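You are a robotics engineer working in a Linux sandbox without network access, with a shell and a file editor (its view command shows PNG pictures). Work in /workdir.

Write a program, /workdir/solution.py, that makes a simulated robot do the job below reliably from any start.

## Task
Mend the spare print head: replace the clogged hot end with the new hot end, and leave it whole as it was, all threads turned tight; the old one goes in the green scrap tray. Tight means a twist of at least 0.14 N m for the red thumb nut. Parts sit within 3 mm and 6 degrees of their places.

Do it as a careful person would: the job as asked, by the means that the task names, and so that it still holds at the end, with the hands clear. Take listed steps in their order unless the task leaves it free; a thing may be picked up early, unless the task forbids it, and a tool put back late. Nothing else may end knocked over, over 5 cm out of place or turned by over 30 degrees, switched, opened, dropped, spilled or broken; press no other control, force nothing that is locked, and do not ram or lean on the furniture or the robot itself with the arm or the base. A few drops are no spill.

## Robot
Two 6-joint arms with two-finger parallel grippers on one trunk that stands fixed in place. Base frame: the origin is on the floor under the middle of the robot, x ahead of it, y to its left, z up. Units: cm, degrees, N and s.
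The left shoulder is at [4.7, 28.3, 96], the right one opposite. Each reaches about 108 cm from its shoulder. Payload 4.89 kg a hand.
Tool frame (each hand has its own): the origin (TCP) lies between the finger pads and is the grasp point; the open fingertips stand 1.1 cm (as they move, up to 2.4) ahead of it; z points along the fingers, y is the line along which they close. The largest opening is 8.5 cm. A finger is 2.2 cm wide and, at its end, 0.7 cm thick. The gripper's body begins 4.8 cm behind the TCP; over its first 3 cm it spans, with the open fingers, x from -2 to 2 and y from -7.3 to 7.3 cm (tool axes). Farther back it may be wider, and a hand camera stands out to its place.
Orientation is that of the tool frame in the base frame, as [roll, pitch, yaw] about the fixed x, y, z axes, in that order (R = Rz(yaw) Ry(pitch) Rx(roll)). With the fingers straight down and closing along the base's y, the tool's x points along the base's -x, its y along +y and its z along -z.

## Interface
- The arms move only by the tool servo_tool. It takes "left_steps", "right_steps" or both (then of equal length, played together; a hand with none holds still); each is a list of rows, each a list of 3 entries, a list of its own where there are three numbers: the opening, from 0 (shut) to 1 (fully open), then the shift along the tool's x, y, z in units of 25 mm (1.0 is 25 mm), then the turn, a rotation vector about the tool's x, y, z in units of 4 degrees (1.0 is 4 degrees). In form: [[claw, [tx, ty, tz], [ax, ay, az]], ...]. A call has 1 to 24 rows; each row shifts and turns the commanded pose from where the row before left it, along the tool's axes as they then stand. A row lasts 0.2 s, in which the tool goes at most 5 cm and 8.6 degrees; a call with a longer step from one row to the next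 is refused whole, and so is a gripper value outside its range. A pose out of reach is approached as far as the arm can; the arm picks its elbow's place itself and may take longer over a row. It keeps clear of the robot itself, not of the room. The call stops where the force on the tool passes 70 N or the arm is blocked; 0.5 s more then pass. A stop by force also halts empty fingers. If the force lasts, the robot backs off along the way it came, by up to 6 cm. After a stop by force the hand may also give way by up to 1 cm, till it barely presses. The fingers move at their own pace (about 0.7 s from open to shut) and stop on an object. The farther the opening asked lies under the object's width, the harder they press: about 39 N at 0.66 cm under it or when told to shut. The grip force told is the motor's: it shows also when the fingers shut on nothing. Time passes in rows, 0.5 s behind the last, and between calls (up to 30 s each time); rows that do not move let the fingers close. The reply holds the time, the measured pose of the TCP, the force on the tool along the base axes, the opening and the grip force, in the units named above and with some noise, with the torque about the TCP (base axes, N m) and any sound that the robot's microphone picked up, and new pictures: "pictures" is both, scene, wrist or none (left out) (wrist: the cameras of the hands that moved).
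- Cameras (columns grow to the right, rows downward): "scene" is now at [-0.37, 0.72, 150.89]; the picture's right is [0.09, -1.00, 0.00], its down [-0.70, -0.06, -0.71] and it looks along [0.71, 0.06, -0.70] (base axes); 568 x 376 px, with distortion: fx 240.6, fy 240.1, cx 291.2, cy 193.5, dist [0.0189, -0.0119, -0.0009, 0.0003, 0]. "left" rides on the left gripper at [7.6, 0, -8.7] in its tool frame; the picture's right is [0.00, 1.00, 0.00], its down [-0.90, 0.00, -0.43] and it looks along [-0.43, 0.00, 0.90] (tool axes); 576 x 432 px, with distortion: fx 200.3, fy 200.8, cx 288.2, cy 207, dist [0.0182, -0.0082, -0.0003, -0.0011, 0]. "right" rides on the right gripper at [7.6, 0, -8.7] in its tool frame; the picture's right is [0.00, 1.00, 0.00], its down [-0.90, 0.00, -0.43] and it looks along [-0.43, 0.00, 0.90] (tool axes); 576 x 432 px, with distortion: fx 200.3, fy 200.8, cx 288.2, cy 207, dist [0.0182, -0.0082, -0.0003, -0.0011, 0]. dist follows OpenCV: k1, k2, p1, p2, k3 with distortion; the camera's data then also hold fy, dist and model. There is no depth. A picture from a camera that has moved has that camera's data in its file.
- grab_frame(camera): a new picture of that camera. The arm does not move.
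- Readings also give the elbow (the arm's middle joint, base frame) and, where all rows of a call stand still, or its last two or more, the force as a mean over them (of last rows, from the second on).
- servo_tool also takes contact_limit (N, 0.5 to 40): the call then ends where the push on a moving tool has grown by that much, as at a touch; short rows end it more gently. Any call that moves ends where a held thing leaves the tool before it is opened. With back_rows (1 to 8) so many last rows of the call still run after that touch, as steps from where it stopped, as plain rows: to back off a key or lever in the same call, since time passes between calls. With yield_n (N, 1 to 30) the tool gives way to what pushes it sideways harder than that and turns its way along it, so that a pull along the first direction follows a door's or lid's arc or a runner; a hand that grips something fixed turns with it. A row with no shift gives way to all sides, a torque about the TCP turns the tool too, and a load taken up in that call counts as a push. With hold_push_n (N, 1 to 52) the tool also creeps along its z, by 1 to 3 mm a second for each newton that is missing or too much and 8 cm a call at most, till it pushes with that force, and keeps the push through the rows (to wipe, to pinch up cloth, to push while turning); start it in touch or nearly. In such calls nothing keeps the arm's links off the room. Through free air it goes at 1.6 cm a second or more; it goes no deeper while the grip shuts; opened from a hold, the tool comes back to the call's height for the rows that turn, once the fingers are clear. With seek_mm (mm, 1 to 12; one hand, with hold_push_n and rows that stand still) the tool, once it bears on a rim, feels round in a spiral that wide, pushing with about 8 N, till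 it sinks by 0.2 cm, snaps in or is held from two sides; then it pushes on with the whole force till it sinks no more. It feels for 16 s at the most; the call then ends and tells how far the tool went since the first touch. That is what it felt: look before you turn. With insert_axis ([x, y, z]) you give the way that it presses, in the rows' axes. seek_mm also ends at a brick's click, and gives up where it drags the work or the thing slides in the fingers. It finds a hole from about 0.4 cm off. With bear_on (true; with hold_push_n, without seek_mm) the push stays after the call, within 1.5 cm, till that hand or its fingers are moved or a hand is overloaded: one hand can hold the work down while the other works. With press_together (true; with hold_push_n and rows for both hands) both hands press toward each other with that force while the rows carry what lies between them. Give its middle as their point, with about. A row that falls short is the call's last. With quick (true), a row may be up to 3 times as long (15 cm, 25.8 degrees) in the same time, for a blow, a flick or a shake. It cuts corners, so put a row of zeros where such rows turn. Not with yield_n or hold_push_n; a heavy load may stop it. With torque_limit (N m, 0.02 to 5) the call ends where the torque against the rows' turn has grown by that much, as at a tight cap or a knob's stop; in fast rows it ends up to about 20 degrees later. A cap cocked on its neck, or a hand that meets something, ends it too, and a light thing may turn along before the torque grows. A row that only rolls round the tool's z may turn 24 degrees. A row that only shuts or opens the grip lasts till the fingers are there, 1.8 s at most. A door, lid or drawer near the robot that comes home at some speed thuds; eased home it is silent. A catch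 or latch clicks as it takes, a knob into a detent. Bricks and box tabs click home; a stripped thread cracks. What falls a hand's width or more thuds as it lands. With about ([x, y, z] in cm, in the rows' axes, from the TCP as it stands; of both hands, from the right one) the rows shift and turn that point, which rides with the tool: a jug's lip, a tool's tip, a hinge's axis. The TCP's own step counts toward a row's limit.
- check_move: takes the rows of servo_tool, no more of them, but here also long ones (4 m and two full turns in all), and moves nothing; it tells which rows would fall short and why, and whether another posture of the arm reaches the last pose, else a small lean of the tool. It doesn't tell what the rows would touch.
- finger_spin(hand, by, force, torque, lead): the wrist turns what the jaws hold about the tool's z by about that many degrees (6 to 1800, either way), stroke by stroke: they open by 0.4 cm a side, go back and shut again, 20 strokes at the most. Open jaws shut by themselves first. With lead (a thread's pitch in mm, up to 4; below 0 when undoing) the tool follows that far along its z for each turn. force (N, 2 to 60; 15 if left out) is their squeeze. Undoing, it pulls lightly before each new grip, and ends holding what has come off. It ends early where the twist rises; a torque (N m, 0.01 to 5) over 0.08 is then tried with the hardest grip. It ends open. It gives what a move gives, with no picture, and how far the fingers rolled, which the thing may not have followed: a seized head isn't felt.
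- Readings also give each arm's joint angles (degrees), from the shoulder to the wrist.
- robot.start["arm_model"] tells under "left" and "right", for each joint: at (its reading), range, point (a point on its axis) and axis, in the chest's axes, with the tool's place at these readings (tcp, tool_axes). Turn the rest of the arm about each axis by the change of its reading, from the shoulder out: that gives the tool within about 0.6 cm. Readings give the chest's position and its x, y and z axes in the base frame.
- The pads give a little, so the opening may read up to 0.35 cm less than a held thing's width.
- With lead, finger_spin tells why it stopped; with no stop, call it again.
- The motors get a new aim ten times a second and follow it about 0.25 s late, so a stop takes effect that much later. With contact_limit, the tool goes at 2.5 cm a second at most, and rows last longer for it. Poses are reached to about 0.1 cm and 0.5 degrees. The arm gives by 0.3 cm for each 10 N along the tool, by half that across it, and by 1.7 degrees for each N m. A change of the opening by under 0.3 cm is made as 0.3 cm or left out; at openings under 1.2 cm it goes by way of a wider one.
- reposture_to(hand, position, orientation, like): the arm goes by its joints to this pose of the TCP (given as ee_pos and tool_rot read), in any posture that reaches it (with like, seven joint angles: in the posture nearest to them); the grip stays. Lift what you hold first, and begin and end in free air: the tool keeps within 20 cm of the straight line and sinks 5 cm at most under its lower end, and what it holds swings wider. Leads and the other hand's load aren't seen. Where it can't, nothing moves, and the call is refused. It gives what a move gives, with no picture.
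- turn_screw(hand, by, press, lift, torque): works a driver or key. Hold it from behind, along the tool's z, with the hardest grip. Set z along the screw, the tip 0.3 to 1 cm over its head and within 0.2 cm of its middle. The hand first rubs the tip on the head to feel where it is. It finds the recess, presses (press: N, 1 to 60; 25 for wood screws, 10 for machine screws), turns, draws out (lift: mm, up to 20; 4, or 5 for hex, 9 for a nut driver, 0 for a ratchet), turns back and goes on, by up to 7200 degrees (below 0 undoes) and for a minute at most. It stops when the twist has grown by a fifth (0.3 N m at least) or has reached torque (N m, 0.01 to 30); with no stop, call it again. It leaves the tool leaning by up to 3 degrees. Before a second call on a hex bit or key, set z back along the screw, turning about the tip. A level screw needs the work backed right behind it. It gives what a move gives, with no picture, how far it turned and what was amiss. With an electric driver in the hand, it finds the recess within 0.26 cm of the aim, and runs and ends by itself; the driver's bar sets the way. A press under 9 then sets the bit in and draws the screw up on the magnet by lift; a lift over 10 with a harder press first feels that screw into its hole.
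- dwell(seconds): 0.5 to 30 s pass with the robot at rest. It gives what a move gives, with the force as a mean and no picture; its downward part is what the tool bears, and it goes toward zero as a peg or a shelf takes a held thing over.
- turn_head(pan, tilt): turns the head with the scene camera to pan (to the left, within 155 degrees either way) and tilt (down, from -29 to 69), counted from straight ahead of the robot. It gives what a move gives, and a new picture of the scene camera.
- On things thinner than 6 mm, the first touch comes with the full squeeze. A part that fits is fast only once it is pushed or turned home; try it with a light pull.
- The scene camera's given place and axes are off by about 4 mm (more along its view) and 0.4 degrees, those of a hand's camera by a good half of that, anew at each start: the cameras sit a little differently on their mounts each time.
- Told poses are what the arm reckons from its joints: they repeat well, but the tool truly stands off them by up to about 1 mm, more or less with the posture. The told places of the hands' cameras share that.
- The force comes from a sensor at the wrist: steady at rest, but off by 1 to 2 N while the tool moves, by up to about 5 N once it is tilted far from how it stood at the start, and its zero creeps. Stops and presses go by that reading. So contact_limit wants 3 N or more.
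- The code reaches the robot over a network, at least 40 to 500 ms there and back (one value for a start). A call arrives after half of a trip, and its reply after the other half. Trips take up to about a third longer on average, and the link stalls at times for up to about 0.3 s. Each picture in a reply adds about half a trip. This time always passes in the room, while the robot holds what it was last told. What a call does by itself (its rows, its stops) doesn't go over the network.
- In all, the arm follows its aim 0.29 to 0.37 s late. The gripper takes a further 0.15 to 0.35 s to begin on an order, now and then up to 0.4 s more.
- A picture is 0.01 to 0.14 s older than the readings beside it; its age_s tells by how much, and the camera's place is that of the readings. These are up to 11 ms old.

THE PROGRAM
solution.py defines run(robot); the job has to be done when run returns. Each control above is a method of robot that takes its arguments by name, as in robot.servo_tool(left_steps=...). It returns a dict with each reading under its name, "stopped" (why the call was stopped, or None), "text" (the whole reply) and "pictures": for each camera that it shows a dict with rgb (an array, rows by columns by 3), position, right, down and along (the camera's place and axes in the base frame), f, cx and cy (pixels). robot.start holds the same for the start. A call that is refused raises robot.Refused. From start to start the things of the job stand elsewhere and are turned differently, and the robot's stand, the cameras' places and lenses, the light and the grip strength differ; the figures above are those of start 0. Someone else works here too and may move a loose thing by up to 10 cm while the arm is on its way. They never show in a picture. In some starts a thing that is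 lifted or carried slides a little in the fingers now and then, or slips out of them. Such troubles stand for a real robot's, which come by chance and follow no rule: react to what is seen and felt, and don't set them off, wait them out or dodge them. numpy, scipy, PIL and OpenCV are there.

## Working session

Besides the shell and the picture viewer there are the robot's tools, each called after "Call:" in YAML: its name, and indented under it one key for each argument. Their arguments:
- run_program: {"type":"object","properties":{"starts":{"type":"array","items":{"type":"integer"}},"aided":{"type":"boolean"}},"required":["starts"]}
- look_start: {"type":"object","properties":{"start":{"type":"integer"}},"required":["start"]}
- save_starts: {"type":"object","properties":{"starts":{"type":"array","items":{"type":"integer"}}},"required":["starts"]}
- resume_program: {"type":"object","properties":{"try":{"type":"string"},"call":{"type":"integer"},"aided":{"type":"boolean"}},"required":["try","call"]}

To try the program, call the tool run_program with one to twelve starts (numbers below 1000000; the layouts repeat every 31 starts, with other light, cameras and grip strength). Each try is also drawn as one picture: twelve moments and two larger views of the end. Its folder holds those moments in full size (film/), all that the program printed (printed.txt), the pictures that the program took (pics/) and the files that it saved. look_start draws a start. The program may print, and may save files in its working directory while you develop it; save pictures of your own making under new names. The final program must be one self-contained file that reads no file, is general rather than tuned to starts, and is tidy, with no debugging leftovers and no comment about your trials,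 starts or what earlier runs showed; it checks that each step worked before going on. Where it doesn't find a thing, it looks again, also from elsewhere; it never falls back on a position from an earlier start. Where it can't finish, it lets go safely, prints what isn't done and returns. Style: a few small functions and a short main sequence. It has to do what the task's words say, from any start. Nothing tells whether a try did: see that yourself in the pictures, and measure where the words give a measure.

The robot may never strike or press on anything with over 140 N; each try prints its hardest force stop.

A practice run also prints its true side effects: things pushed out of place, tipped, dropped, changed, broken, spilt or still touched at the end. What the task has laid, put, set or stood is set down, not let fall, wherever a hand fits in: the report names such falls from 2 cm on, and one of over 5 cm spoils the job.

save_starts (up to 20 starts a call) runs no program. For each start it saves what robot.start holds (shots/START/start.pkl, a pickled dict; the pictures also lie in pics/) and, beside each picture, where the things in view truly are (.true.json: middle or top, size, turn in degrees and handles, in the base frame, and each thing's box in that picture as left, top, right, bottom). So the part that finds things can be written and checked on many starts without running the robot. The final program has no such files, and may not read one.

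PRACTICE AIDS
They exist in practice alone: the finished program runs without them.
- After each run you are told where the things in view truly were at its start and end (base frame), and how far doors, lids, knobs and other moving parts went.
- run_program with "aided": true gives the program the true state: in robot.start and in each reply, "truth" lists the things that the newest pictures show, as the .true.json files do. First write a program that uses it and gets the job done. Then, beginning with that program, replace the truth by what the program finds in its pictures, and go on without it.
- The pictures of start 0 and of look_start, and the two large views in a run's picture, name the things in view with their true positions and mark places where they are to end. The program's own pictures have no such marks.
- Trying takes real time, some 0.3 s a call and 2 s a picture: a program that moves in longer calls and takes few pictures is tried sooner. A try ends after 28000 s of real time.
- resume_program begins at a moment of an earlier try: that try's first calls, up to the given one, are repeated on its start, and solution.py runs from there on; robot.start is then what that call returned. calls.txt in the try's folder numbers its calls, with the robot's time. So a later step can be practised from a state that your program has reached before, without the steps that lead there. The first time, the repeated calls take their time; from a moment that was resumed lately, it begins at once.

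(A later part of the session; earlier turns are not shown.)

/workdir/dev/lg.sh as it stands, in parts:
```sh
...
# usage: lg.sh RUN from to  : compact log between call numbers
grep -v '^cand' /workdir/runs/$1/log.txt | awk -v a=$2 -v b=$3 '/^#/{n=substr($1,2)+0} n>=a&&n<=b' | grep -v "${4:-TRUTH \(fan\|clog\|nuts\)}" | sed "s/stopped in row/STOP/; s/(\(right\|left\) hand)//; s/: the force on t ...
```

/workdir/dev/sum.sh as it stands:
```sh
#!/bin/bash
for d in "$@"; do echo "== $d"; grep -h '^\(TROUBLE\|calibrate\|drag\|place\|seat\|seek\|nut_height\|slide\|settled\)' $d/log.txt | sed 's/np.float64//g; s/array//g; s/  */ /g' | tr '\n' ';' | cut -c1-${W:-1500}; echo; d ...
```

```bash
cd /workdir; dev/sum.sh runs/023_start*; n=$(grep -m1 -n 'STEP screw_on' runs/023_start0/log.txt | cut -d: -f1); tail -n +$n runs/023_start0/log.txt | grep -v '^cand\|TRUTH \(fan\|clog\|new\)' | sed 's/   TRUTH spare print head .*->/   H/; s/stopped in row/STOP/; s/(right hand)//; s/np.float64//g; s/array//g' | cut -c1-230 | sed -n '8,36p;52,100p'
```

```text
== runs/023_start0
nut_height -0.02;calibrate 12 [ 0.09 0.33 0.06 -0.12 -0.06 -0.03 -0.25 0.29 0.03] [0.06 0.12 0.22];place fan shroud [ 82.52 -18.29 79.98] 47.926 2.936;place thumb nut [84.32 -0.29 79.98] 107.926 1.738;place fan shroud [ 82.82 -18.32 79.98] 47.905 3.056;place thumb nut [63.02 -2.42 79.98] 107.905 1.918;place fan shroud [ 82.8 -18.35 79.98] 47.893 2.94;slide [0.04 0.03 0. ];settled [ 0.01 -0.12 0.62];seat new hot end [ 0.02 -0.09 -0.06];slide [ 0.01 0.03 -0. ];settled [-0.01 0.05 4.76];seat fan shroud [ 0.03 -0.01 -0.02];slide [-0. 0.06 0. ];settled [0. 0.03 1.14];seat thumb nut [0.04 0.02 0.69];seek thumb nut [ 0.02 -0.05 -0.21];TROUBLE the thumb nut does not go into its seat;place fan shroud [ 88.2 -11.44 79.98]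 127.899 1.738;place thumb nut [ 78.9 -16.24 79.98] 47.899 2.577;slide [ 0.03 -0.03 0. ];settled [ 0.07 -0.08 1.19];seat thumb nut [ 0.04 -0.04 0.14];seek thumb nut [ 0.27 0.03 -0.29];TROUBLE the thumb nut does not go into its seat;place fan shroud [ 86.72 -13.35 79.98] 107.889 1.738;place thumb nut [ 78.62 -16.35 79.98] 107.889 2.397;slide [-0.04 0.01 0. ];settled [0.02 0.06 1.19];seat thumb nut [ 0.06 0.04 -0.14];nut_height 0.0;slide [ 0.02 0.06 -0. ];settled [-0.05 -0.01 1.1 ];seat thumb nut [-0.02 -0.02 -0.16];nut_height -0.02;

== runs/023_start23
drag [ 0. 0. 0. 13.51];nut_height -0.03;calibrate 12 [ 0.09 -0.04 -0.3 -0.05 0.13 0.05 0.02 -0.16 -0.07] [0.07 0.18 0.28];place fan shroud [81.43 -3.6 79.97] 95.212 0.42;place new hot end [69.43 6.9 79.97] -5.0 0.9;place fan shroud [81.44 -3.61 79.97] 95.207 0.42;place thumb nut [72.44 0.89 79.97] 135.207 1.499;place fan shroud [81.54 -3.53 79.97] 95.276 0.42;place thumb nut [78.84 22.57 79.97] 115.276 1.618;place fan shroud [81.62 -3.26 79.97] 95.219 0.3;slide [ 0.03 -0.01 -0. ];settled [0.03 0.05 0.47];seat new hot end [ 0.02 0.02 -0.04];drag [-1.47 0.81 0. 0. ];TROUBLE the fingers did not shut on the motor;drag [-1.48 0.82 0. 0. ];TROUBLE the fingers did not shut on the motor;drag [-1.5 0.82 0. 0. ];TROUBLE the fingers did not shut on the motor;drag [-1.51 0.83 0. 0. ];TROUBLE the fingers did not shut on the motor;

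== runs/023_start9
nut_height 0.04;calibrate 12 [-0. -0.06 0.29 -0.05 0.12 0.07 -0.01 -0.06 -0.06] [0.08 0.18 0.34];place fan shroud [70.55 0.34 80.04] 31.867 1.68;place new hot end [76.85 -6.86 80.04] 190.0 1.079;place fan shroud [69.65 1.23 80.04] 31.863 1.618;place thumb nut [76.25 18.33 80.04] 91.863 1.2;place fan shroud [69.87 1.24 80.04] 31.911 1.68;place thumb nut [61.17 5.74 80.04] 131.911 1.499;drag [-0.51 0.26 0. 0. ];place fan shroud [69.79 1.27 80.04] 32.043 1.499;TROUBLE the fan shroud slipped out of the fingers;TROUBLE the new hot end slipped out of the fingers;place new hot end [83.62 2.78 80.04] 75.0 0.0;TROUBLE there is no free place for the new hot end;TROUBLE the new hot end is not seen between the fingers;place new hot end [79.12 -7.4 80.04] 132.068 1.26;slide [ 0.13 -0.24 -0. ];settled [ 0.07 -0.1 0.61];seat new hot end [-0.02 -0.04 -0.06];slide [-0.1 -0.17 -0. ];settled [0. 0.01 4.77];seat fan shroud [ 0.05 -0.04 0. ];slide [ 0.21 0.05 -0. ];settled [-0.01 0.05 1.14];seat thumb nut [ 0.02 0.1 -0.14];nut_height 0.01;slide [ 0.15 0.09 -0. ];settled [-0.03 -0.01 1.17];seat thumb nut [-0.02 -0.07 -0.09];nut_height -0.01;

#204 t419.6 r n1  [84.29, -0.34, 90.53] [-179.9, -0.2, -160.0] j6 -0.6 w 3.64 F [0.7, 0.1, 0.1] Mz 0.0  
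#205 t424.5 r n21 {'contact_limit': 3.5} [84.3, -0.35, 83.17] [-179.9, -0.2, -160.0] j6 -0.7 w 3.64 F [0.0, 0.1, 0.2] Mz 0.01  
#206 t426.1 r n1  [84.3, -0.35, 83.19] [-179.9, -0.2, -160.0] j6 -0.7 w 2.13 F [-0.2, -0.2, 0.4] Mz 0.0  
   TRUTH nuts [((63.0, -2.4, 81.1), -54.0, 0), ((84.4, -0.4, 81.1), -53.0, 0)]
#207 pic right
grip_error thumb nut (([-0.13,  0.  , -0.  ]), (0.0)) [0.73, 0.51, 0.87, 0.88]
#208 t427.9 r n4  [84.33, -0.32, 90.55] [-179.9, 0.0, -160.0] j6 -0.6 w 2.13 F [0.6, 0.3, -0.8] Mz 0.0  
   TRUTH nuts [((63.0, -2.4, 81.1), -54.0, 0), ((84.4, -0.3, 88.5), -53.0, 0)]
#209 t430.8 r n11  [78.67, -3.68, 90.56] [180.0, -0.1, 29.6] j6 168.8 w 2.13 F [-0.1, -0.5, -0.3] Mz -0.01  
   TRUTH nuts [((63.0, -2.4, 81.1), -54.0, 0), ((78.6, -3.7, 88.5), 137.0, 0)]
#210 pic right
follow [ 0.01  0.01  0.   -0.03]
grip_error thumb nut (([-0.13,  0.06, -0.  ]), (0.0)) [0.99, 0.39, 0.86, 0.83]
slide [-0.    0.06  0.  ]
#211 t432.6 r n4 {'contact_limit': 3.5} [78.83, -3.53, 89.62] [180.0, -0.1, 29.6] j6 168.8 w 2.13 F [0.1, -0.7, 0.1] Mz 0.0  
   TRUTH nuts [((63.0, -2.4, 81.1), -54.0, 0), ((78.8, -3.6, 87.5), 137.0, 0)]
settled [0.   0.03 1.14]
#212 t435.0 r n17 {'contact_limit': 4.0} [78.87, -3.54, 89.17] [179.9, -0.1, 29.6] j6 168.8 w 2.13 F [0.3, -0.8, 0.4] Mz 0.02 STOP 9 : the force on the tool changed by as much as was asked; the commanded pose now lies on the row's
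   TRUTH nuts [((63.0, -2.4, 81.1), -54.0, 0), ((78.8, -3.6, 87.1), 137.0, 0)]
seat thumb nut [0.04 0.02 0.69]
#213 t438.6 r n24 {'hold_push_n': 8, 'seek_mm': 3} [78.86, -3.61, 88.27] [179.9, -0.1, 29.6] j6 168.9 w 2.13 F [0.0, -0.8, 0.9] Mz 0.0 STOP 15 : it sank and bears again, or is held from two sides; the commanded pose is now the mea
   H ((74.9, -4.0, 83.0), -60.0, 0)
   TRUTH nuts [((63.0, -2.4, 81.1), -54.0, 0), ((78.8, -3.7, 86.2), 137.0, 0)]
#214 t439.6 r n1  [78.85, -3.61, 88.27] [179.9, -0.1, 29.6] j6 168.9 w 2.13 F [0.1, -0.6, -0.2] Mz 0.0  
seek thumb nut [ 0.02 -0.05 -0.21]
TROUBLE the thumb nut does not go into its seat
#215 t440.9 r n2  [78.9, -3.63, 90.64] [-179.9, 0.1, 29.6] j6 168.8 w 2.13 F [0.1, -0.2, -0.7] Mz -0.02  
   H ((75.4, -3.8, 83.0), -60.0, 0)
   TRUTH nuts [((63.0, -2.4, 81.1), -54.0, 0), ((78.8, -3.6, 88.5), 137.0, 5)]
   TRUTH nuts [((63.0, -2.4, 81.1), -54.0, 0), ((78.9, -16.3, 82.0), -114.0, 5)]
#224 t458.6 r n14 {'contact_limit': 3.5} [78.89, -16.21, 83.26] [-179.7, -0.1, 138.2] j6 51.4 w 2.13 F [0.3, -0.5, 0.8] Mz 0.01 STOP 11 : the force on the tool changed by as much as was asked; the commanded pose now lies on the ro
   TRUTH nuts [((63.0, -2.4, 81.1), -54.0, 0), ((78.9, -16.3, 81.2), -114.0, 5)]
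set_down True -0.02
#225 t459.9 r n1  [78.89, -16.21, 83.26] [-179.8, -0.1, 138.2] j6 51.4 w 3.53 F [0.4, -0.8, 0.1] Mz 0.02  
   TRUTH nuts [((63.0, -2.4, 81.1), -54.0, 0), ((78.8, -16.1, 81.1), -114.0, 0)]
#226 t461.5 r n4  [78.87, -16.26, 90.58] [179.5, -0.1, 138.2] j6 51.2 w 3.53 F [0.5, -0.3, -0.2] Mz -0.01  
STEP screw_on thumb nut
#227 t465.5 r n12  [74.17, -2.84, 91.5] [-179.7, -0.1, -60.7] j6 -99.2 w 8.5 F [0.0, -0.5, -0.4] Mz -0.01  
#228 pic right
inspect print head [ 76.2   -5.24  79.98 300.08] [0.99, 0.99, 0.96, 0.99]
#229 t469.6 r n7  [80.39, -13.64, 91.51] [-179.8, 0.0, -120.9] j6 -47.9 w 8.5 F [0.6, -0.6, 0.2] Mz -0.01  
#230 pic right
inspect thumb nut [  78.79  -16.12   79.98 -570.  ] [0.96, 0.99, 0.8, 0.33]
#231 t472.4 r n9  [78.78, -16.12, 90.5] [-180.0, 0.0, 59.9] j6 129.6 w 3.64 F [0.1, -0.5, 0.3] Mz 0.0  
#232 t477.4 r n21 {'contact_limit': 3.5} [78.81, -16.07, 83.19] [-180.0, 0.0, 59.9] j6 129.7 w 3.64 F [0.4, -0.3, 0.3] Mz 0.0  
#233 t479.0 r n1  [78.81, -16.07, 83.19] [-180.0, 0.0, 59.9] j6 129.7 w 2.17 F [0.3, -0.1, 0.6] Mz 0.01  
   TRUTH nuts [((63.0, -2.4, 81.1), -54.0, 0), ((78.8, -16.1, 81.1), -115.0, 0)]
#234 pic right
grip_error thumb nut (([-0.14,  0.01, -0.  ]), (0.0)) [0.8, 0.33, 0.9, 0.7]
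#235 t480.8 r n4  [78.77, -16.07, 90.56] [-179.9, 0.0, 59.9] j6 129.7 w 2.17 F [0.0, -0.2, -0.3] Mz -0.03  
   TRUTH nuts [((63.0, -2.4, 81.1), -54.0, 0), ((78.8, -16.1, 88.5), -115.0, 0)]
#236 t485.0 r n13  [79.29, -3.47, 90.59] [179.9, 0.1, -149.8] j6 -11.8 w 2.17 F [0.4, -0.3, -0.2] Mz 0.0  
   TRUTH nuts [((63.0, -2.4, 81.1), -54.0, 0), ((79.3, -3.5, 88.5), 35.0, 0)]
#237 pic right
follow [ 0.02 -0.02  0.    0.1 ]
grip_error thumb nut (([-0.11, -0.02,  0.  ]), (0.0)) [0.43, 0.99, 0.82, 0.8]
slide [ 0.03 -0.03  0.  ]
#238 t486.8 r n4 {'contact_limit': 3.5} [79.3, -3.56, 89.67] [179.9, 0.1, -149.8] j6 -11.9 w 2.17 F [0.1, -0.4, -0.2] Mz 0.02  
   TRUTH nuts [((63.0, -2.4, 81.1), -54.0, 0), ((79.3, -3.5, 87.6), 35.0, 0)]
settled [ 0.07 -0.08  1.19]
#239 t490.2 r n17 {'contact_limit': 4.0} [79.27, -3.52, 88.62] [179.7, 0.2, -149.8] j6 -11.9 w 2.17 F [0.2, 0.6, 0.5] Mz 0.02 STOP 14 : the force on the tool changed by as much as was asked; the commanded pose now lies on the row'
   TRUTH nuts [((63.0, -2.4, 81.1), -54.0, 0), ((79.3, -3.5, 86.5), 35.0, 0)]
seat thumb nut [ 0.04 -0.04  0.14]
#240 t507.6 r n24 {'hold_push_n': 8, 'seek_mm': 3} [79.51, -3.39, 88.19] [179.4, 0.4, -150.7] j6 -11.1 w 2.13 F [-5.2, 2.4, 7.6] Mz 0.01  
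   H ((75.6, -3.3, 83.0), -66.0, 0)
   TRUTH nuts [((63.0, -2.4, 81.1), -54.0, 0), ((79.5, -3.3, 86.2), 29.0, 0)]
#241 t508.5 r n1  [79.5, -3.45, 88.19] [179.6, 0.0, -149.9] j6 -11.9 w 2.13 F [-0.7, 0.9, -2.2] Mz -0.08  
   H ((75.6, -3.4, 83.0), -65.0, 0)
   TRUTH nuts [((63.0, -2.4, 81.1), -54.0, 0), ((79.5, -3.4, 86.2), 30.0, 0)]
seek thumb nut [ 0.27  0.03 -0.29]
TROUBLE the thumb nut does not go into its seat
#242 t509.7 r n2  [79.46, -3.49, 90.62] [-179.9, -0.3, -149.7] j6 -11.9 w 2.13 F [-0.1, -0.3, -0.4] Mz -0.01  
   H ((75.6, -3.5, 83.0), -65.0, 0)
   TRUTH nuts [((63.0, -2.4, 81.1), -54.0, 0), ((79.5, -3.5, 88.6), 30.0, 1)]
#243 t512.3 r n9  [75.33, -2.45, 106.04] [179.7, 0.1, -72.1] j6 -87.9 w 2.13 F [0.0, -0.5, -0.2] Mz 0.0  
   TRUTH nuts [((63.0, -2.4, 81.1), -54.0, 0), ((75.3, -2.4, 104.0), 108.0, 1)]
#244 pic right
#245 t514.5 r n6  [79.03, -4.35, 106.02] [179.8, 0.1, -161.8] j6 -0.4 w 2.13 F [0.0, -0.2, -0.3] Mz 0.01  
```

```bash
cd /workdir; n=$(grep -n 'seat thumb nut' runs/023_start0/log.txt | tail -1 | cut -d: -f1); tail -n +$n runs/023_start0/log.txt | grep -v '^cand\|TRUTH \(fan\|clog\|new\)' | sed 's/   TRUTH spare print head .*->/   H/; s/stopped in row/STOP/; s/(right hand)//; s/np.float64//g; s/array//g; s/TRUTH nuts//' | cut -c1-330 | tail -34; grep -h 'STOP\|stopped' runs/023_start0/log.txt | grep contact_limit | head -1 | cut -c130-600
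```

```text
#348 t763.0 r n14 {'torque_limit': 0.08} [72.87, -6.36, 88.36] [179.9, -0.1, 35.7] j6 162.1 w 2.2 F [0.3, 0.2, 2.0] Mz 0.02  
    [((72.9, -6.4, 85.7), -15.0, 0), ((79.5, -3.5, 85.7), -89.0, 0)]
#349 t764.3 r n1  [72.87, -6.34, 88.25] [179.9, -0.1, 35.7] j6 162.2 w 3.01 F [0.1, 0.0, 0.0] Mz 0.01  
#350 t768.1 r n15  [72.9, -6.31, 88.41] [-179.9, 0.1, 0.1] j6 -162.3 w 3.01 F [0.3, -0.5, -0.8] Mz -0.02  
#351 t769.5 r n1  [72.9, -6.34, 88.42] [180.0, 0.1, 0.0] j6 -162.2 w 2.2 F [0.3, -1.5, -0.6] Mz -0.01  
    [((72.9, -6.3, 85.7), -15.0, 0), ((79.5, -3.5, 85.7), -89.0, 0)]
#352 t773.4 r n16 {'hold_push_n': 15.0, 'torque_limit': 0.1} [72.86, -6.35, 88.37] [-179.9, 0.4, -144.2] j6 -17.9 w 2.2 F [-2.2, -1.4, 13.6] Mz 0.0  
    [((72.9, -6.3, 85.7), -159.0, 0), ((79.5, -3.5, 85.7), -89.0, 0)]
#353 t774.4 r n1  [72.87, -6.34, 88.37] [-179.9, 0.0, -144.4] j6 -17.7 w 2.2 F [0.5, -0.2, -0.6] Mz -0.03  
#354 t775.7 r n1  [72.78, -6.34, 88.35] [179.8, -0.5, -144.4] j6 -17.7 w 3.01 F [0.3, 0.3, -1.0] Mz -0.01  
#355 t778.1 r n8  [72.82, -6.42, 88.48] [-179.9, 0.2, 0.1] j6 -162.3 w 3.01 F [0.7, 0.2, -0.7] Mz -0.01  
#356 t779.5 r n1  [72.83, -6.37, 88.49] [-179.9, 0.2, 0.0] j6 -162.2 w 2.2 F [0.4, 1.9, -0.6] Mz -0.01  
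    [((72.9, -6.4, 85.7), -159.0, 0), ((79.5, -3.5, 85.7), -89.0, 0)]
#357 t782.0 r n16 {'hold_push_n': 15.0, 'torque_limit': 0.1} [72.87, -6.34, 88.43] [179.8, 0.2, -66.1] j6 -96.0 w 2.2 F [1.3, 0.8, -0.6] Mz -0.05 STOP 10 : the torque grew by the amount asked; the commanded pose is now the measured one 
    [((72.9, -6.4, 85.7), 139.0, 0), ((79.5, -3.5, 85.7), -89.0, 0)]
#358 t782.9 r n1  [72.9, -6.35, 88.43] [179.9, 0.1, -65.9] j6 -96.3 w 2.2 F [-2.2, -0.8, -0.2] Mz 0.03  
   H ((75.6, -3.4, 83.0), -66.0, 0)
    [((72.9, -6.4, 85.7), 140.0, 0), ((79.5, -3.5, 85.7), -89.0, 0)]
#359 t784.3 r n1  [72.98, -6.25, 88.41] [-179.9, 0.0, -66.2] j6 -95.9 w 3.01 F [0.3, 0.1, -0.5] Mz -0.01  
    [((72.9, -6.4, 85.7), 139.0, 0), ((79.5, -3.5, 85.7), -89.0, 0)]
#360 t785.8 r n4  [72.9, -6.32, 88.42] [-179.9, 0.0, -0.4] j6 -161.7 w 3.01 F [0.6, 0.0, -1.1] Mz 0.0  
#361 t787.4 r n1  [72.9, -6.36, 88.44] [-179.9, 0.0, -0.5] j6 -161.6 w 2.17 F [0.1, -3.1, 0.3] Mz -0.03  
#362 t791.1 r n16 {'hold_push_n': 15.0, 'torque_limit': 0.26} [72.94, -6.35, 88.37] [179.9, -0.4, -23.0] j6 -139.0 w 2.13 F [0.4, -0.6, 0.1] Mz -0.18 STOP 8 : the torque grew by the amount asked; the commanded pose is now the measured one 
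    [((72.9, -6.4, 85.7), 122.0, 0), ((79.5, -3.5, 85.7), -89.0, 0)]
#363 t792.0 r n1  [72.94, -6.35, 88.37] [179.9, -0.4, -22.8] j6 -139.2 w 2.13 F [0.0, -0.3, -0.5] Mz -0.08  
#364 t793.4 r n1  [72.95, -6.36, 88.38] [-179.9, 0.0, -22.8] j6 -139.4 w 3.04 F [0.1, 0.1, -0.4] Mz 0.0  
#365 t794.6 r n2  [73.01, -6.39, 90.55] [180.0, 0.0, -22.8] j6 -139.4 w 3.04 F [0.6, 0.4, -1.0] Mz -0.02  
#366 t797.6 r n11  [72.9, -6.37, 90.81] [180.0, -0.2, 113.4] j6 84.4 w 0.0 F [0.6, -0.7, -0.8] Mz -0.01  
#367 t798.5 r n1  [72.9, -6.37, 90.79] [180.0, -0.2, 113.5] j6 84.3 w 0.0 F [0.6, -0.2, -1.0] Mz -0.01  
#368 t802.8 r n24 {'contact_limit': 3.5} [72.92, -6.35, 89.18] [180.0, -0.2, 113.5] j6 84.3 w 0.0 F [0.1, 0.0, -0.2] Mz 0.01 STOP 18 : the force on the tool changed by as much as was asked; the commanded pose now lies on the row's line, as far along as the tool got 
nut_height -0.02
#369 t803.7 r n1  [72.91, -6.37, 90.61] [180.0, -0.2, 113.5] j6 84.3 w 0.0 F [0.4, 0.1, -1.1] Mz -0.02  
#370 t805.1 r n3  [70.51, -7.08, 100.01] [180.0, 0.3, 113.5] j6 84.5 w 0.0 F [0.3, 0.2, -1.3] Mz -0.01  
#371 t809.4 r n17  [42.06, -35.99, 114.05] [179.9, 0.0, 167.9] j6 0.0 w 0.0 F [0.8, 0.1, -1.0] Mz -0.01  
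n row 20 (right hand): the force on the tool changed by as much as was asked; the commanded pose now lies on the row's line, as far along as the tool got 
```

```bash
cd /workdir; grep -v '^cand' runs/023_start9/log.txt | sed 's/   TRUTH spare print head .*->/   H/; s/stopped in row/STOP/; s/(left hand)//; s/np.float64//g; s/array//g; s/TRUTH \(.*\) ((.*->/\1/' > /tmp/l.txt; grep -B14 -A8 'TROUBLE the fan shroud slipped' /tmp/l.txt | cut -c1-330;  grep -B14 -A24 'TROUBLE the new hot end slipped' /tmp/l.txt | cut -c1-250
```

```text
#165 pic left
place fan shroud [69.79  1.27 80.04] 32.043 1.499
#166 t378.1 l n16  [81.51, 4.94, 91.62] [179.9, 0.1, -47.0] j6 149.9 w 8.51 F [0.6, -0.3, 0.4] Mz 0.01  
#167 pic left
inspect print head [ 83.59   2.75  80.04 313.16] [0.97, 0.98, 0.98, 0.98]
#168 t381.0 l n5  [83.56, 2.76, 90.54] [-180.0, 0.3, -136.7] j6 61.4 w 5.21 F [0.4, 0.0, -0.4] Mz -0.01  
#169 t384.0 l n11 {'contact_limit': 3.5} [83.55, 2.77, 87.07] [-179.9, 0.3, -136.6] j6 61.4 w 5.21 F [1.0, 0.3, 0.0] Mz 0.01  
#170 t386.3 l n1  [83.54, 2.76, 87.12] [180.0, 0.2, -136.6] j6 61.4 w 4.0 F [0.5, -0.2, 0.0] Mz 0.01  
#171 t387.7 l n3  [83.58, 2.74, 92.73] [179.7, -0.2, -136.6] j6 61.4 w 4.0 F [0.5, 0.1, -0.6] Mz 0.01  
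   fan shroud ((83.5, 2.8, 89.2), -47.0, 0)
#172 t390.7 l n11  [69.77, 1.31, 92.71] [179.9, 0.2, 122.1] j6 -35.5 w 4.0 F [0.6, -0.1, -0.2] Mz 0.01  
   fan shroud ((69.7, 1.4, 89.2), -148.0, 0)
#173 t392.9 l n15 {'contact_limit': 3.5} [69.81, 1.25, 89.65] [-180.0, 0.2, 122.1] j6 -35.5 w 2.55 F [0.4, -0.1, 0.1] Mz 0.01 STOP 8 : the held thing left the tool; the commanded pose is now the measured one 
   fan shroud ((72.1, 1.1, 82.0), -121.0, 0)
TROUBLE the fan shroud slipped out of the fingers
#174 t394.5 l n1  [69.81, 1.26, 89.64] [-180.0, 0.2, 122.1] j6 -35.5 w 3.39 F [0.4, -0.3, 0.3] Mz 0.01  
#175 t395.5 l n1  [69.82, 1.27, 90.64] [-180.0, 0.2, 122.1] j6 -35.5 w 3.39 F [0.4, -0.4, 0.0] Mz -0.01  
STEP take_off fan shroud
#176 t397.2 l n1  [71.37, -1.26, 91.47] [179.8, -0.1, 121.9] j6 -34.4 w 8.51 F [0.7, 0.4, 0.1] Mz 0.01  
#177 pic left
inspect fan shroud [ 72.21   1.07  80.04 238.4 ] [0.98, 0.98, 0.97, 0.94]
#178 t399.5 l n4  [75.02, -0.5, 91.57] [-179.7, 0.0, 150.1] j6 -7.8 w 8.51 F [-0.1, -0.1, 0.5] Mz -0.01  
#179 pic left
#201 t444.3 l n13  [81.46, 4.97, 91.55] [-179.9, 0.3, -46.5] j6 150.5 w 8.48 F [0.3, 0.1, 0.1] Mz 0.0  
#202 pic left
inspect print head [ 83.62   2.81  80.04 313.29] [0.97, 0.97, 0.98, 0.98]
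#203 t448.2 l n10  [79.94, -6.95, 91.48] [179.9, 0.0, -179.9] j6 24.9 w 8.48 F [0.7, -0.3, -0.2] Mz 0.01  
#204 pic left
inspect new hot end [ 76.92  -6.92  80.04 180.  ] [0.97, 0.98, 0.98, 0.85]
#205 t451.2 l n1  [76.9, -6.9, 90.63] [-179.5, -0.2, -179.9] j6 25.6 w 3.75 F [0.8, 0.4, -0.4] Mz 0.0  
#206 t456.4 l n22 {'contact_limit': 3.5} [76.93, -6.91, 83.16] [180.0, -0.1, -179.9] j6 25.7 w 3.75 F [0.5, 0.4, 0.3] Mz 0.01  
#207 t458.1 l n1  [76.92, -6.91, 83.17] [180.0, -0.1, -179.9] j6 25.7 w 2.41 F [0.6, 0.5, 0.4] Mz 0.01  
   new hot end ((76.2, -6.8, 81.1), -180.0, 0)
#208 pic left
grip_error new hot end (([0.04, 0.02, 0.  ]), (0.0)) [0.98, 0.98, 0.85, 0.72]
#209 t459.9 l n4  [76.84, -6.88, 90.46] [180.0, -0.1, -179.9] j6 25.7 w 0.0 F [0.5, 0.0, 0.0] Mz -0.01 STOP 4 : the held thing left the tool; the commanded pose is now the measured one 
   new hot end ((81.3, -5.4, 81.7), 72.0, 19)
TROUBLE the new hot end slipped out of the fingers
#210 t460.9 l n1  [76.86, -6.91, 90.62] [180.0, -0.1, -179.9] j6 25.7 w 0.0 F [0.8, 0.1, -0.3] Mz -0.01  
STEP put_on new hot end
#211 t463.8 l n10  [81.53, 4.97, 91.56] [179.6, -0.1, -46.8] j6 150.1 w 8.51 F [0.4, 0.0, 0.0] Mz 0.01  
#212 pic left
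inspect print head [ 83.62   2.78  80.04 313.29] [0.97, 0.97, 0.98, 0.98]
#213 t467.7 l n10  [79.84, -6.86, 91.5] [179.8, 0.1, 180.0] j6 24.8 w 8.51 F [0.8, 0.2, 0.1] Mz 0.0  
#214 pic left
inspect new hot end [81.49 -5.74 80.04 60.  ] [0.97, 0.98, 0.98, 0.37]
#215 t471.2 l n7  [79.45, -8.35, 91.49] [179.1, -0.2, 59.9] j6 -94.3 w 8.51 F [-0.3, 0.5, -0.2] Mz 0.0  
#216 pic left
inspect new hot end [81.11 -6.48 80.04 75.  ] [0.98, 0.98, 0.37, 0.52]
#217 t474.4 l n5  [80.95, 0.54, 106.06] [175.8, 0.0, 71.8] j6 -88.3 w 8.51 F [0.2, 0.2, 0.0] Mz -0.01  
#218 pic left
#219 t476.9 l n5  [83.43, 2.84, 106.04] [180.0, 7.0, 162.3] j6 0.3 w 8.51 F [-0.2, 0.2, 0.4] Mz -0.02  
#220 pic left
#221 t479.1 l n5  [83.24, 6.04, 106.04] [-177.1, -0.2, -107.9] j6 88.0 w 8.51 F [0.1, 0.4, 0.6] Mz -0.01  
#222 pic left
place new hot end [83.62  2.78 80.04] 75.0 0.0
TROUBLE there is no free place for the new hot end
STEP put_on new hot end
#223 t481.9 l n8  [81.58, 4.94, 91.56] [-179.8, 0.0, -46.6] j6 150.4 w 8.51 F [1.1, 0.7, 0.8] Mz 0.0  
#224 pic left
inspect print head [ 83.62   2.8   80.04 313.28] [0.98, 0.97, 0.98, 0.98]
#225 t487.6 l n15  [80.06, -9.17, 91.49] [178.0, 0.1, 74.9] j6 -78.9 w 8.51 F [0.3, 0.5, 0.0] Mz -0.01  
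```

```bash
cd /workdir && ls && wc -l src/* && cat build.sh && cat src/a_head.py src/b_arm.py
```

```text
__pycache__
build.sh
dev
pics
runs
shots
solution.py
src
start0
summ.py
   51 src/a_head.py
  143 src/b_arm.py
  211 src/c_view.py
   75 src/d_parts.py
  215 src/e_job.py
  285 src/f_steps.py
  980 total
#!/bin/bash
cd /workdir
if [ "$1" = final ]; then cat src/[a-f]_*.py | grep -v '#DBG$' > solution.py; else cat src/[a-f]_*.py dev/wrap.py > solution.py; fi
python -m py_compile solution.py && wc -l solution.py
"""Swap the hot end of the spare print head.

Lengths are in cm and angles in degrees. A part's pose is [x, y, z, yaw] in the base frame,
z being the level that it stands on.
"""
from dataclasses import dataclass

import cv2
import numpy as np
from scipy.optimize import least_squares
from scipy.spatial.transform import Rotation


class Trouble(Exception):
    """A step did not work out."""


# ---------------------------------------------------------------- geometry

def wrap(angle, period=360.0):
    return (angle + period / 2) % period - period / 2


def heading(vector):
    return np.degrees(np.arctan2(vector[1], vector[0]))


def unit(yaw):
    return np.array([np.cos(np.radians(yaw)), np.sin(np.radians(yaw)), 0.0])


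def turned(rotvec):
    return Rotation.from_rotvec(rotvec, degrees=True).as_matrix()


def placed(pose, points):
    """Points of a part, in the base frame."""
    return np.asarray(points, float) @ turned([0, 0, pose[3]]).T + pose[:3]


def at_height(point, z):
    return np.array([point[0], point[1], z])


def at_level(pose, z):
    return np.array([pose[0], pose[1], z, pose[3]])


def gap(a, b):
    return float(np.hypot(a[0] - b[0], a[1] - b[1]))



# ---------------------------------------------------------------- arm

OPEN = 8.5
FINGERTIP = 2.42        # how far the tips stand ahead of the TCP on a narrow grip
WRIST_LIMIT = 168.0
REACH_RESERVE = 1.2
GIVE = np.array([0.03, 0.03, 0.055])    # how far the upright hand yields to each newton


class Arm:
    """One arm, moved to absolute poses, fingers down unless the reach calls for a lean."""

    def __init__(self, robot, side):
        self.robot, self.side = robot, side
        self.sign = 1 if side == 'left' else -1
        self.base = np.array([6.0, 42.0 * self.sign, 96.0])
        self.mount = np.zeros(6)
        self.load = None
        self.read(robot.start)
        self.opening = min(self.width, OPEN)
        self.aim, self.aim_rot, self.lean = self.pos, self.rot, 0.0

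    def read(self, reply):
        self.reply = reply
        self.pos = np.array(reply[self.side + '_ee_pos'], float)
        self.rot = Rotation.from_euler('xyz', reply[self.side + '_tool_rot'], degrees=True).as_matrix()
        self.width = reply[self.side + '_width']

    @property
    def yaw(self):
        return heading(self.aim_rot[:, 0] + np.cross([0, 0, 1], self.aim_rot[:, 1]))

    def azimuth(self, point):
        """Direction of the arm's plane with the tool at this point."""
        offset = np.degrees(np.arcsin(13.4 / max(gap(point, self.base), 20.0)))
        return heading(point[:3] - self.base) + self.sign * offset

    def wrist(self, point, yaw):
        """Angle of the last joint; it grows as the tool turns clockwise."""
        return wrap(self.azimuth(point) + 180 - yaw)

    def yaw_at(self, point, wrist):
        return self.azimuth(point) + 180 - wrist

    def allowed(self, point, yaw):
        return self.yaw_at(point, np.clip(self.wrist(point, yaw), -WRIST_LIMIT, WRIST_LIMIT))

    def handier(self, point, yaw):
        return min((yaw, yaw + 180), key=lambda choice: abs(self.wrist(point, choice)))

    def reserve(self, points, lean=0.0):
        """How much farther the arm could stretch at these points."""
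        sin, cos = np.sin(np.radians(lean)), np.cos(np.radians(lean))
        x, y, z = np.moveaxis(points - self.base, -1, 0)
        radial = np.sqrt(np.maximum(x * x + y * y - 13.4 ** 2, 0.0))
        return 81.7 - np.hypot(radial - 10 * cos - 24.2 * sin, z - 10 * sin + 24.2 * cos)

    def over(self, point, height, lean):
        """The TCP from which the fingers aim at a point that lies this much lower."""
        return point[:3] + height * ([0, 0, 1] - unit(self.azimuth(point)) * np.tan(np.radians(lean)))

    def lean_for(self, point, *heights):
        """The least outward lean with which the fingers can aim at a point from these heights."""
        return next((lean for lean in range(40) if all(
            self.reserve(self.over(point, height, lean), lean) >= REACH_RESERVE for height in heights)), 40)

    def rotation(self, point, yaw, lean):
        return turned(unit(self.azimuth(point) - 90) * lean) @ turned([0, 0, yaw]) @ np.diag([1.0, -1.0, -1.0])

    def row(self, shift=(0, 0, 0), turn=(0, 0, 0)):
        return [self.opening / OPEN, [float(v) / 2.5 for v in shift], [float(v) / 4 for v in turn]]

    def play(self, rows, **options):
        """Run rows and keep track of the commanded pose. True if the robot stopped early."""
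        for first in range(0, len(rows), 24):
            batch = rows[first:first + 24]
            self.read(self.robot.servo_tool(**{self.side + '_steps': batch}, **options))
            for _, shift, turn in batch:
                self.aim = self.aim + self.aim_rot @ shift * 2.5
                self.aim_rot = self.aim_rot @ turned(np.multiply(turn, 4))
            if self.reply['stopped'] or np.linalg.norm(self.aim - self.pos) > 0.6:
                self.aim, self.aim_rot = self.pos, self.rot
            self.check_load()
            if self.reply['stopped']:
                return True
        return False

    def check_load(self):
        item = self.load
        if item and (self.width < item.part.width - 0.5 or 'left the tool' in str(self.reply['stopped'])):
            self.load = None
            item.place = np.r_[self.pos[:2], item.place[2:]]
            raise Trouble('the %s slipped out of the fingers' % item.part.name)

    def rows_to(self, point, yaw, lean, step):
        """Rows that roll the wrist first and then go straight to the point."""
        yaw = self.yaw if yaw is None else yaw
        self.lean = self.lean if lean is None else lean
        roll = self.wrist(point, yaw) - self.wrist(self.aim, self.yaw)
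        rolls = int(np.ceil(abs(roll) / 23.5)) if abs(roll) > 8 else 0
        rows = [self.row(turn=(0, 0, roll / rolls)) for _ in range(rolls)]
        rot = self.aim_rot @ turned([0, 0, roll if rolls else 0])
        turn = Rotation.from_matrix(rot.T @ self.rotation(point, yaw, self.lean)).as_rotvec(degrees=True)
        shift = point - self.aim
        count = max(int(np.ceil(np.linalg.norm(shift) / step)), int(np.ceil(np.linalg.norm(turn) / 8)), 1)
        for _ in range(count):
            rows.append(self.row(rot.T @ shift / count, turn / count))
            rot = rot @ turned(turn / count)
        return rows

    def move(self, rows, **options):
        """Run rows, and take what the tool then stands off its aim into account for the next move."""
        stopped = self.play(rows, **options)
        lag = Rotation.from_matrix(self.aim_rot.T @ self.rot).as_rotvec(degrees=True)
        self.aim = self.pos if np.linalg.norm(self.aim - self.pos) > 0.15 else (self.aim + self.pos) / 2
        self.aim_rot = self.aim_rot @ turned(lag / 2)
        return stopped

    def go(self, point, yaw=None, lean=None, step=3.5):
        """Move through free air."""
        if self.move(self.rows_to(point, yaw, lean, step)):
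            raise Trouble('the %s arm was stopped: %s' % (self.side, self.reply['stopped']))

    def feel(self, point, step=0.12, limit=3.5):
        """Move gently. True if something was touched on the way."""
        return self.move(self.rows_to(point, None, None, step), contact_limit=limit)

    def press(self, rows, force, **options):
        """Run rows while pushing along the fingers, then ease off. True if the robot stopped early."""
        stopped = self.play(rows, hold_push_n=force, **options)
        self.aim, self.aim_rot = self.pos - GIVE * self.reply[self.side + '_force'], self.rot
        self.go(self.pos)
        return stopped

    def fingers(self, opening):
        self.opening = opening
        self.play([self.row()])
        return self.width

    def view(self):
        return View(self.robot.grab_frame(camera=self.side)['pictures'][self.side], self.mount, self.width)
```

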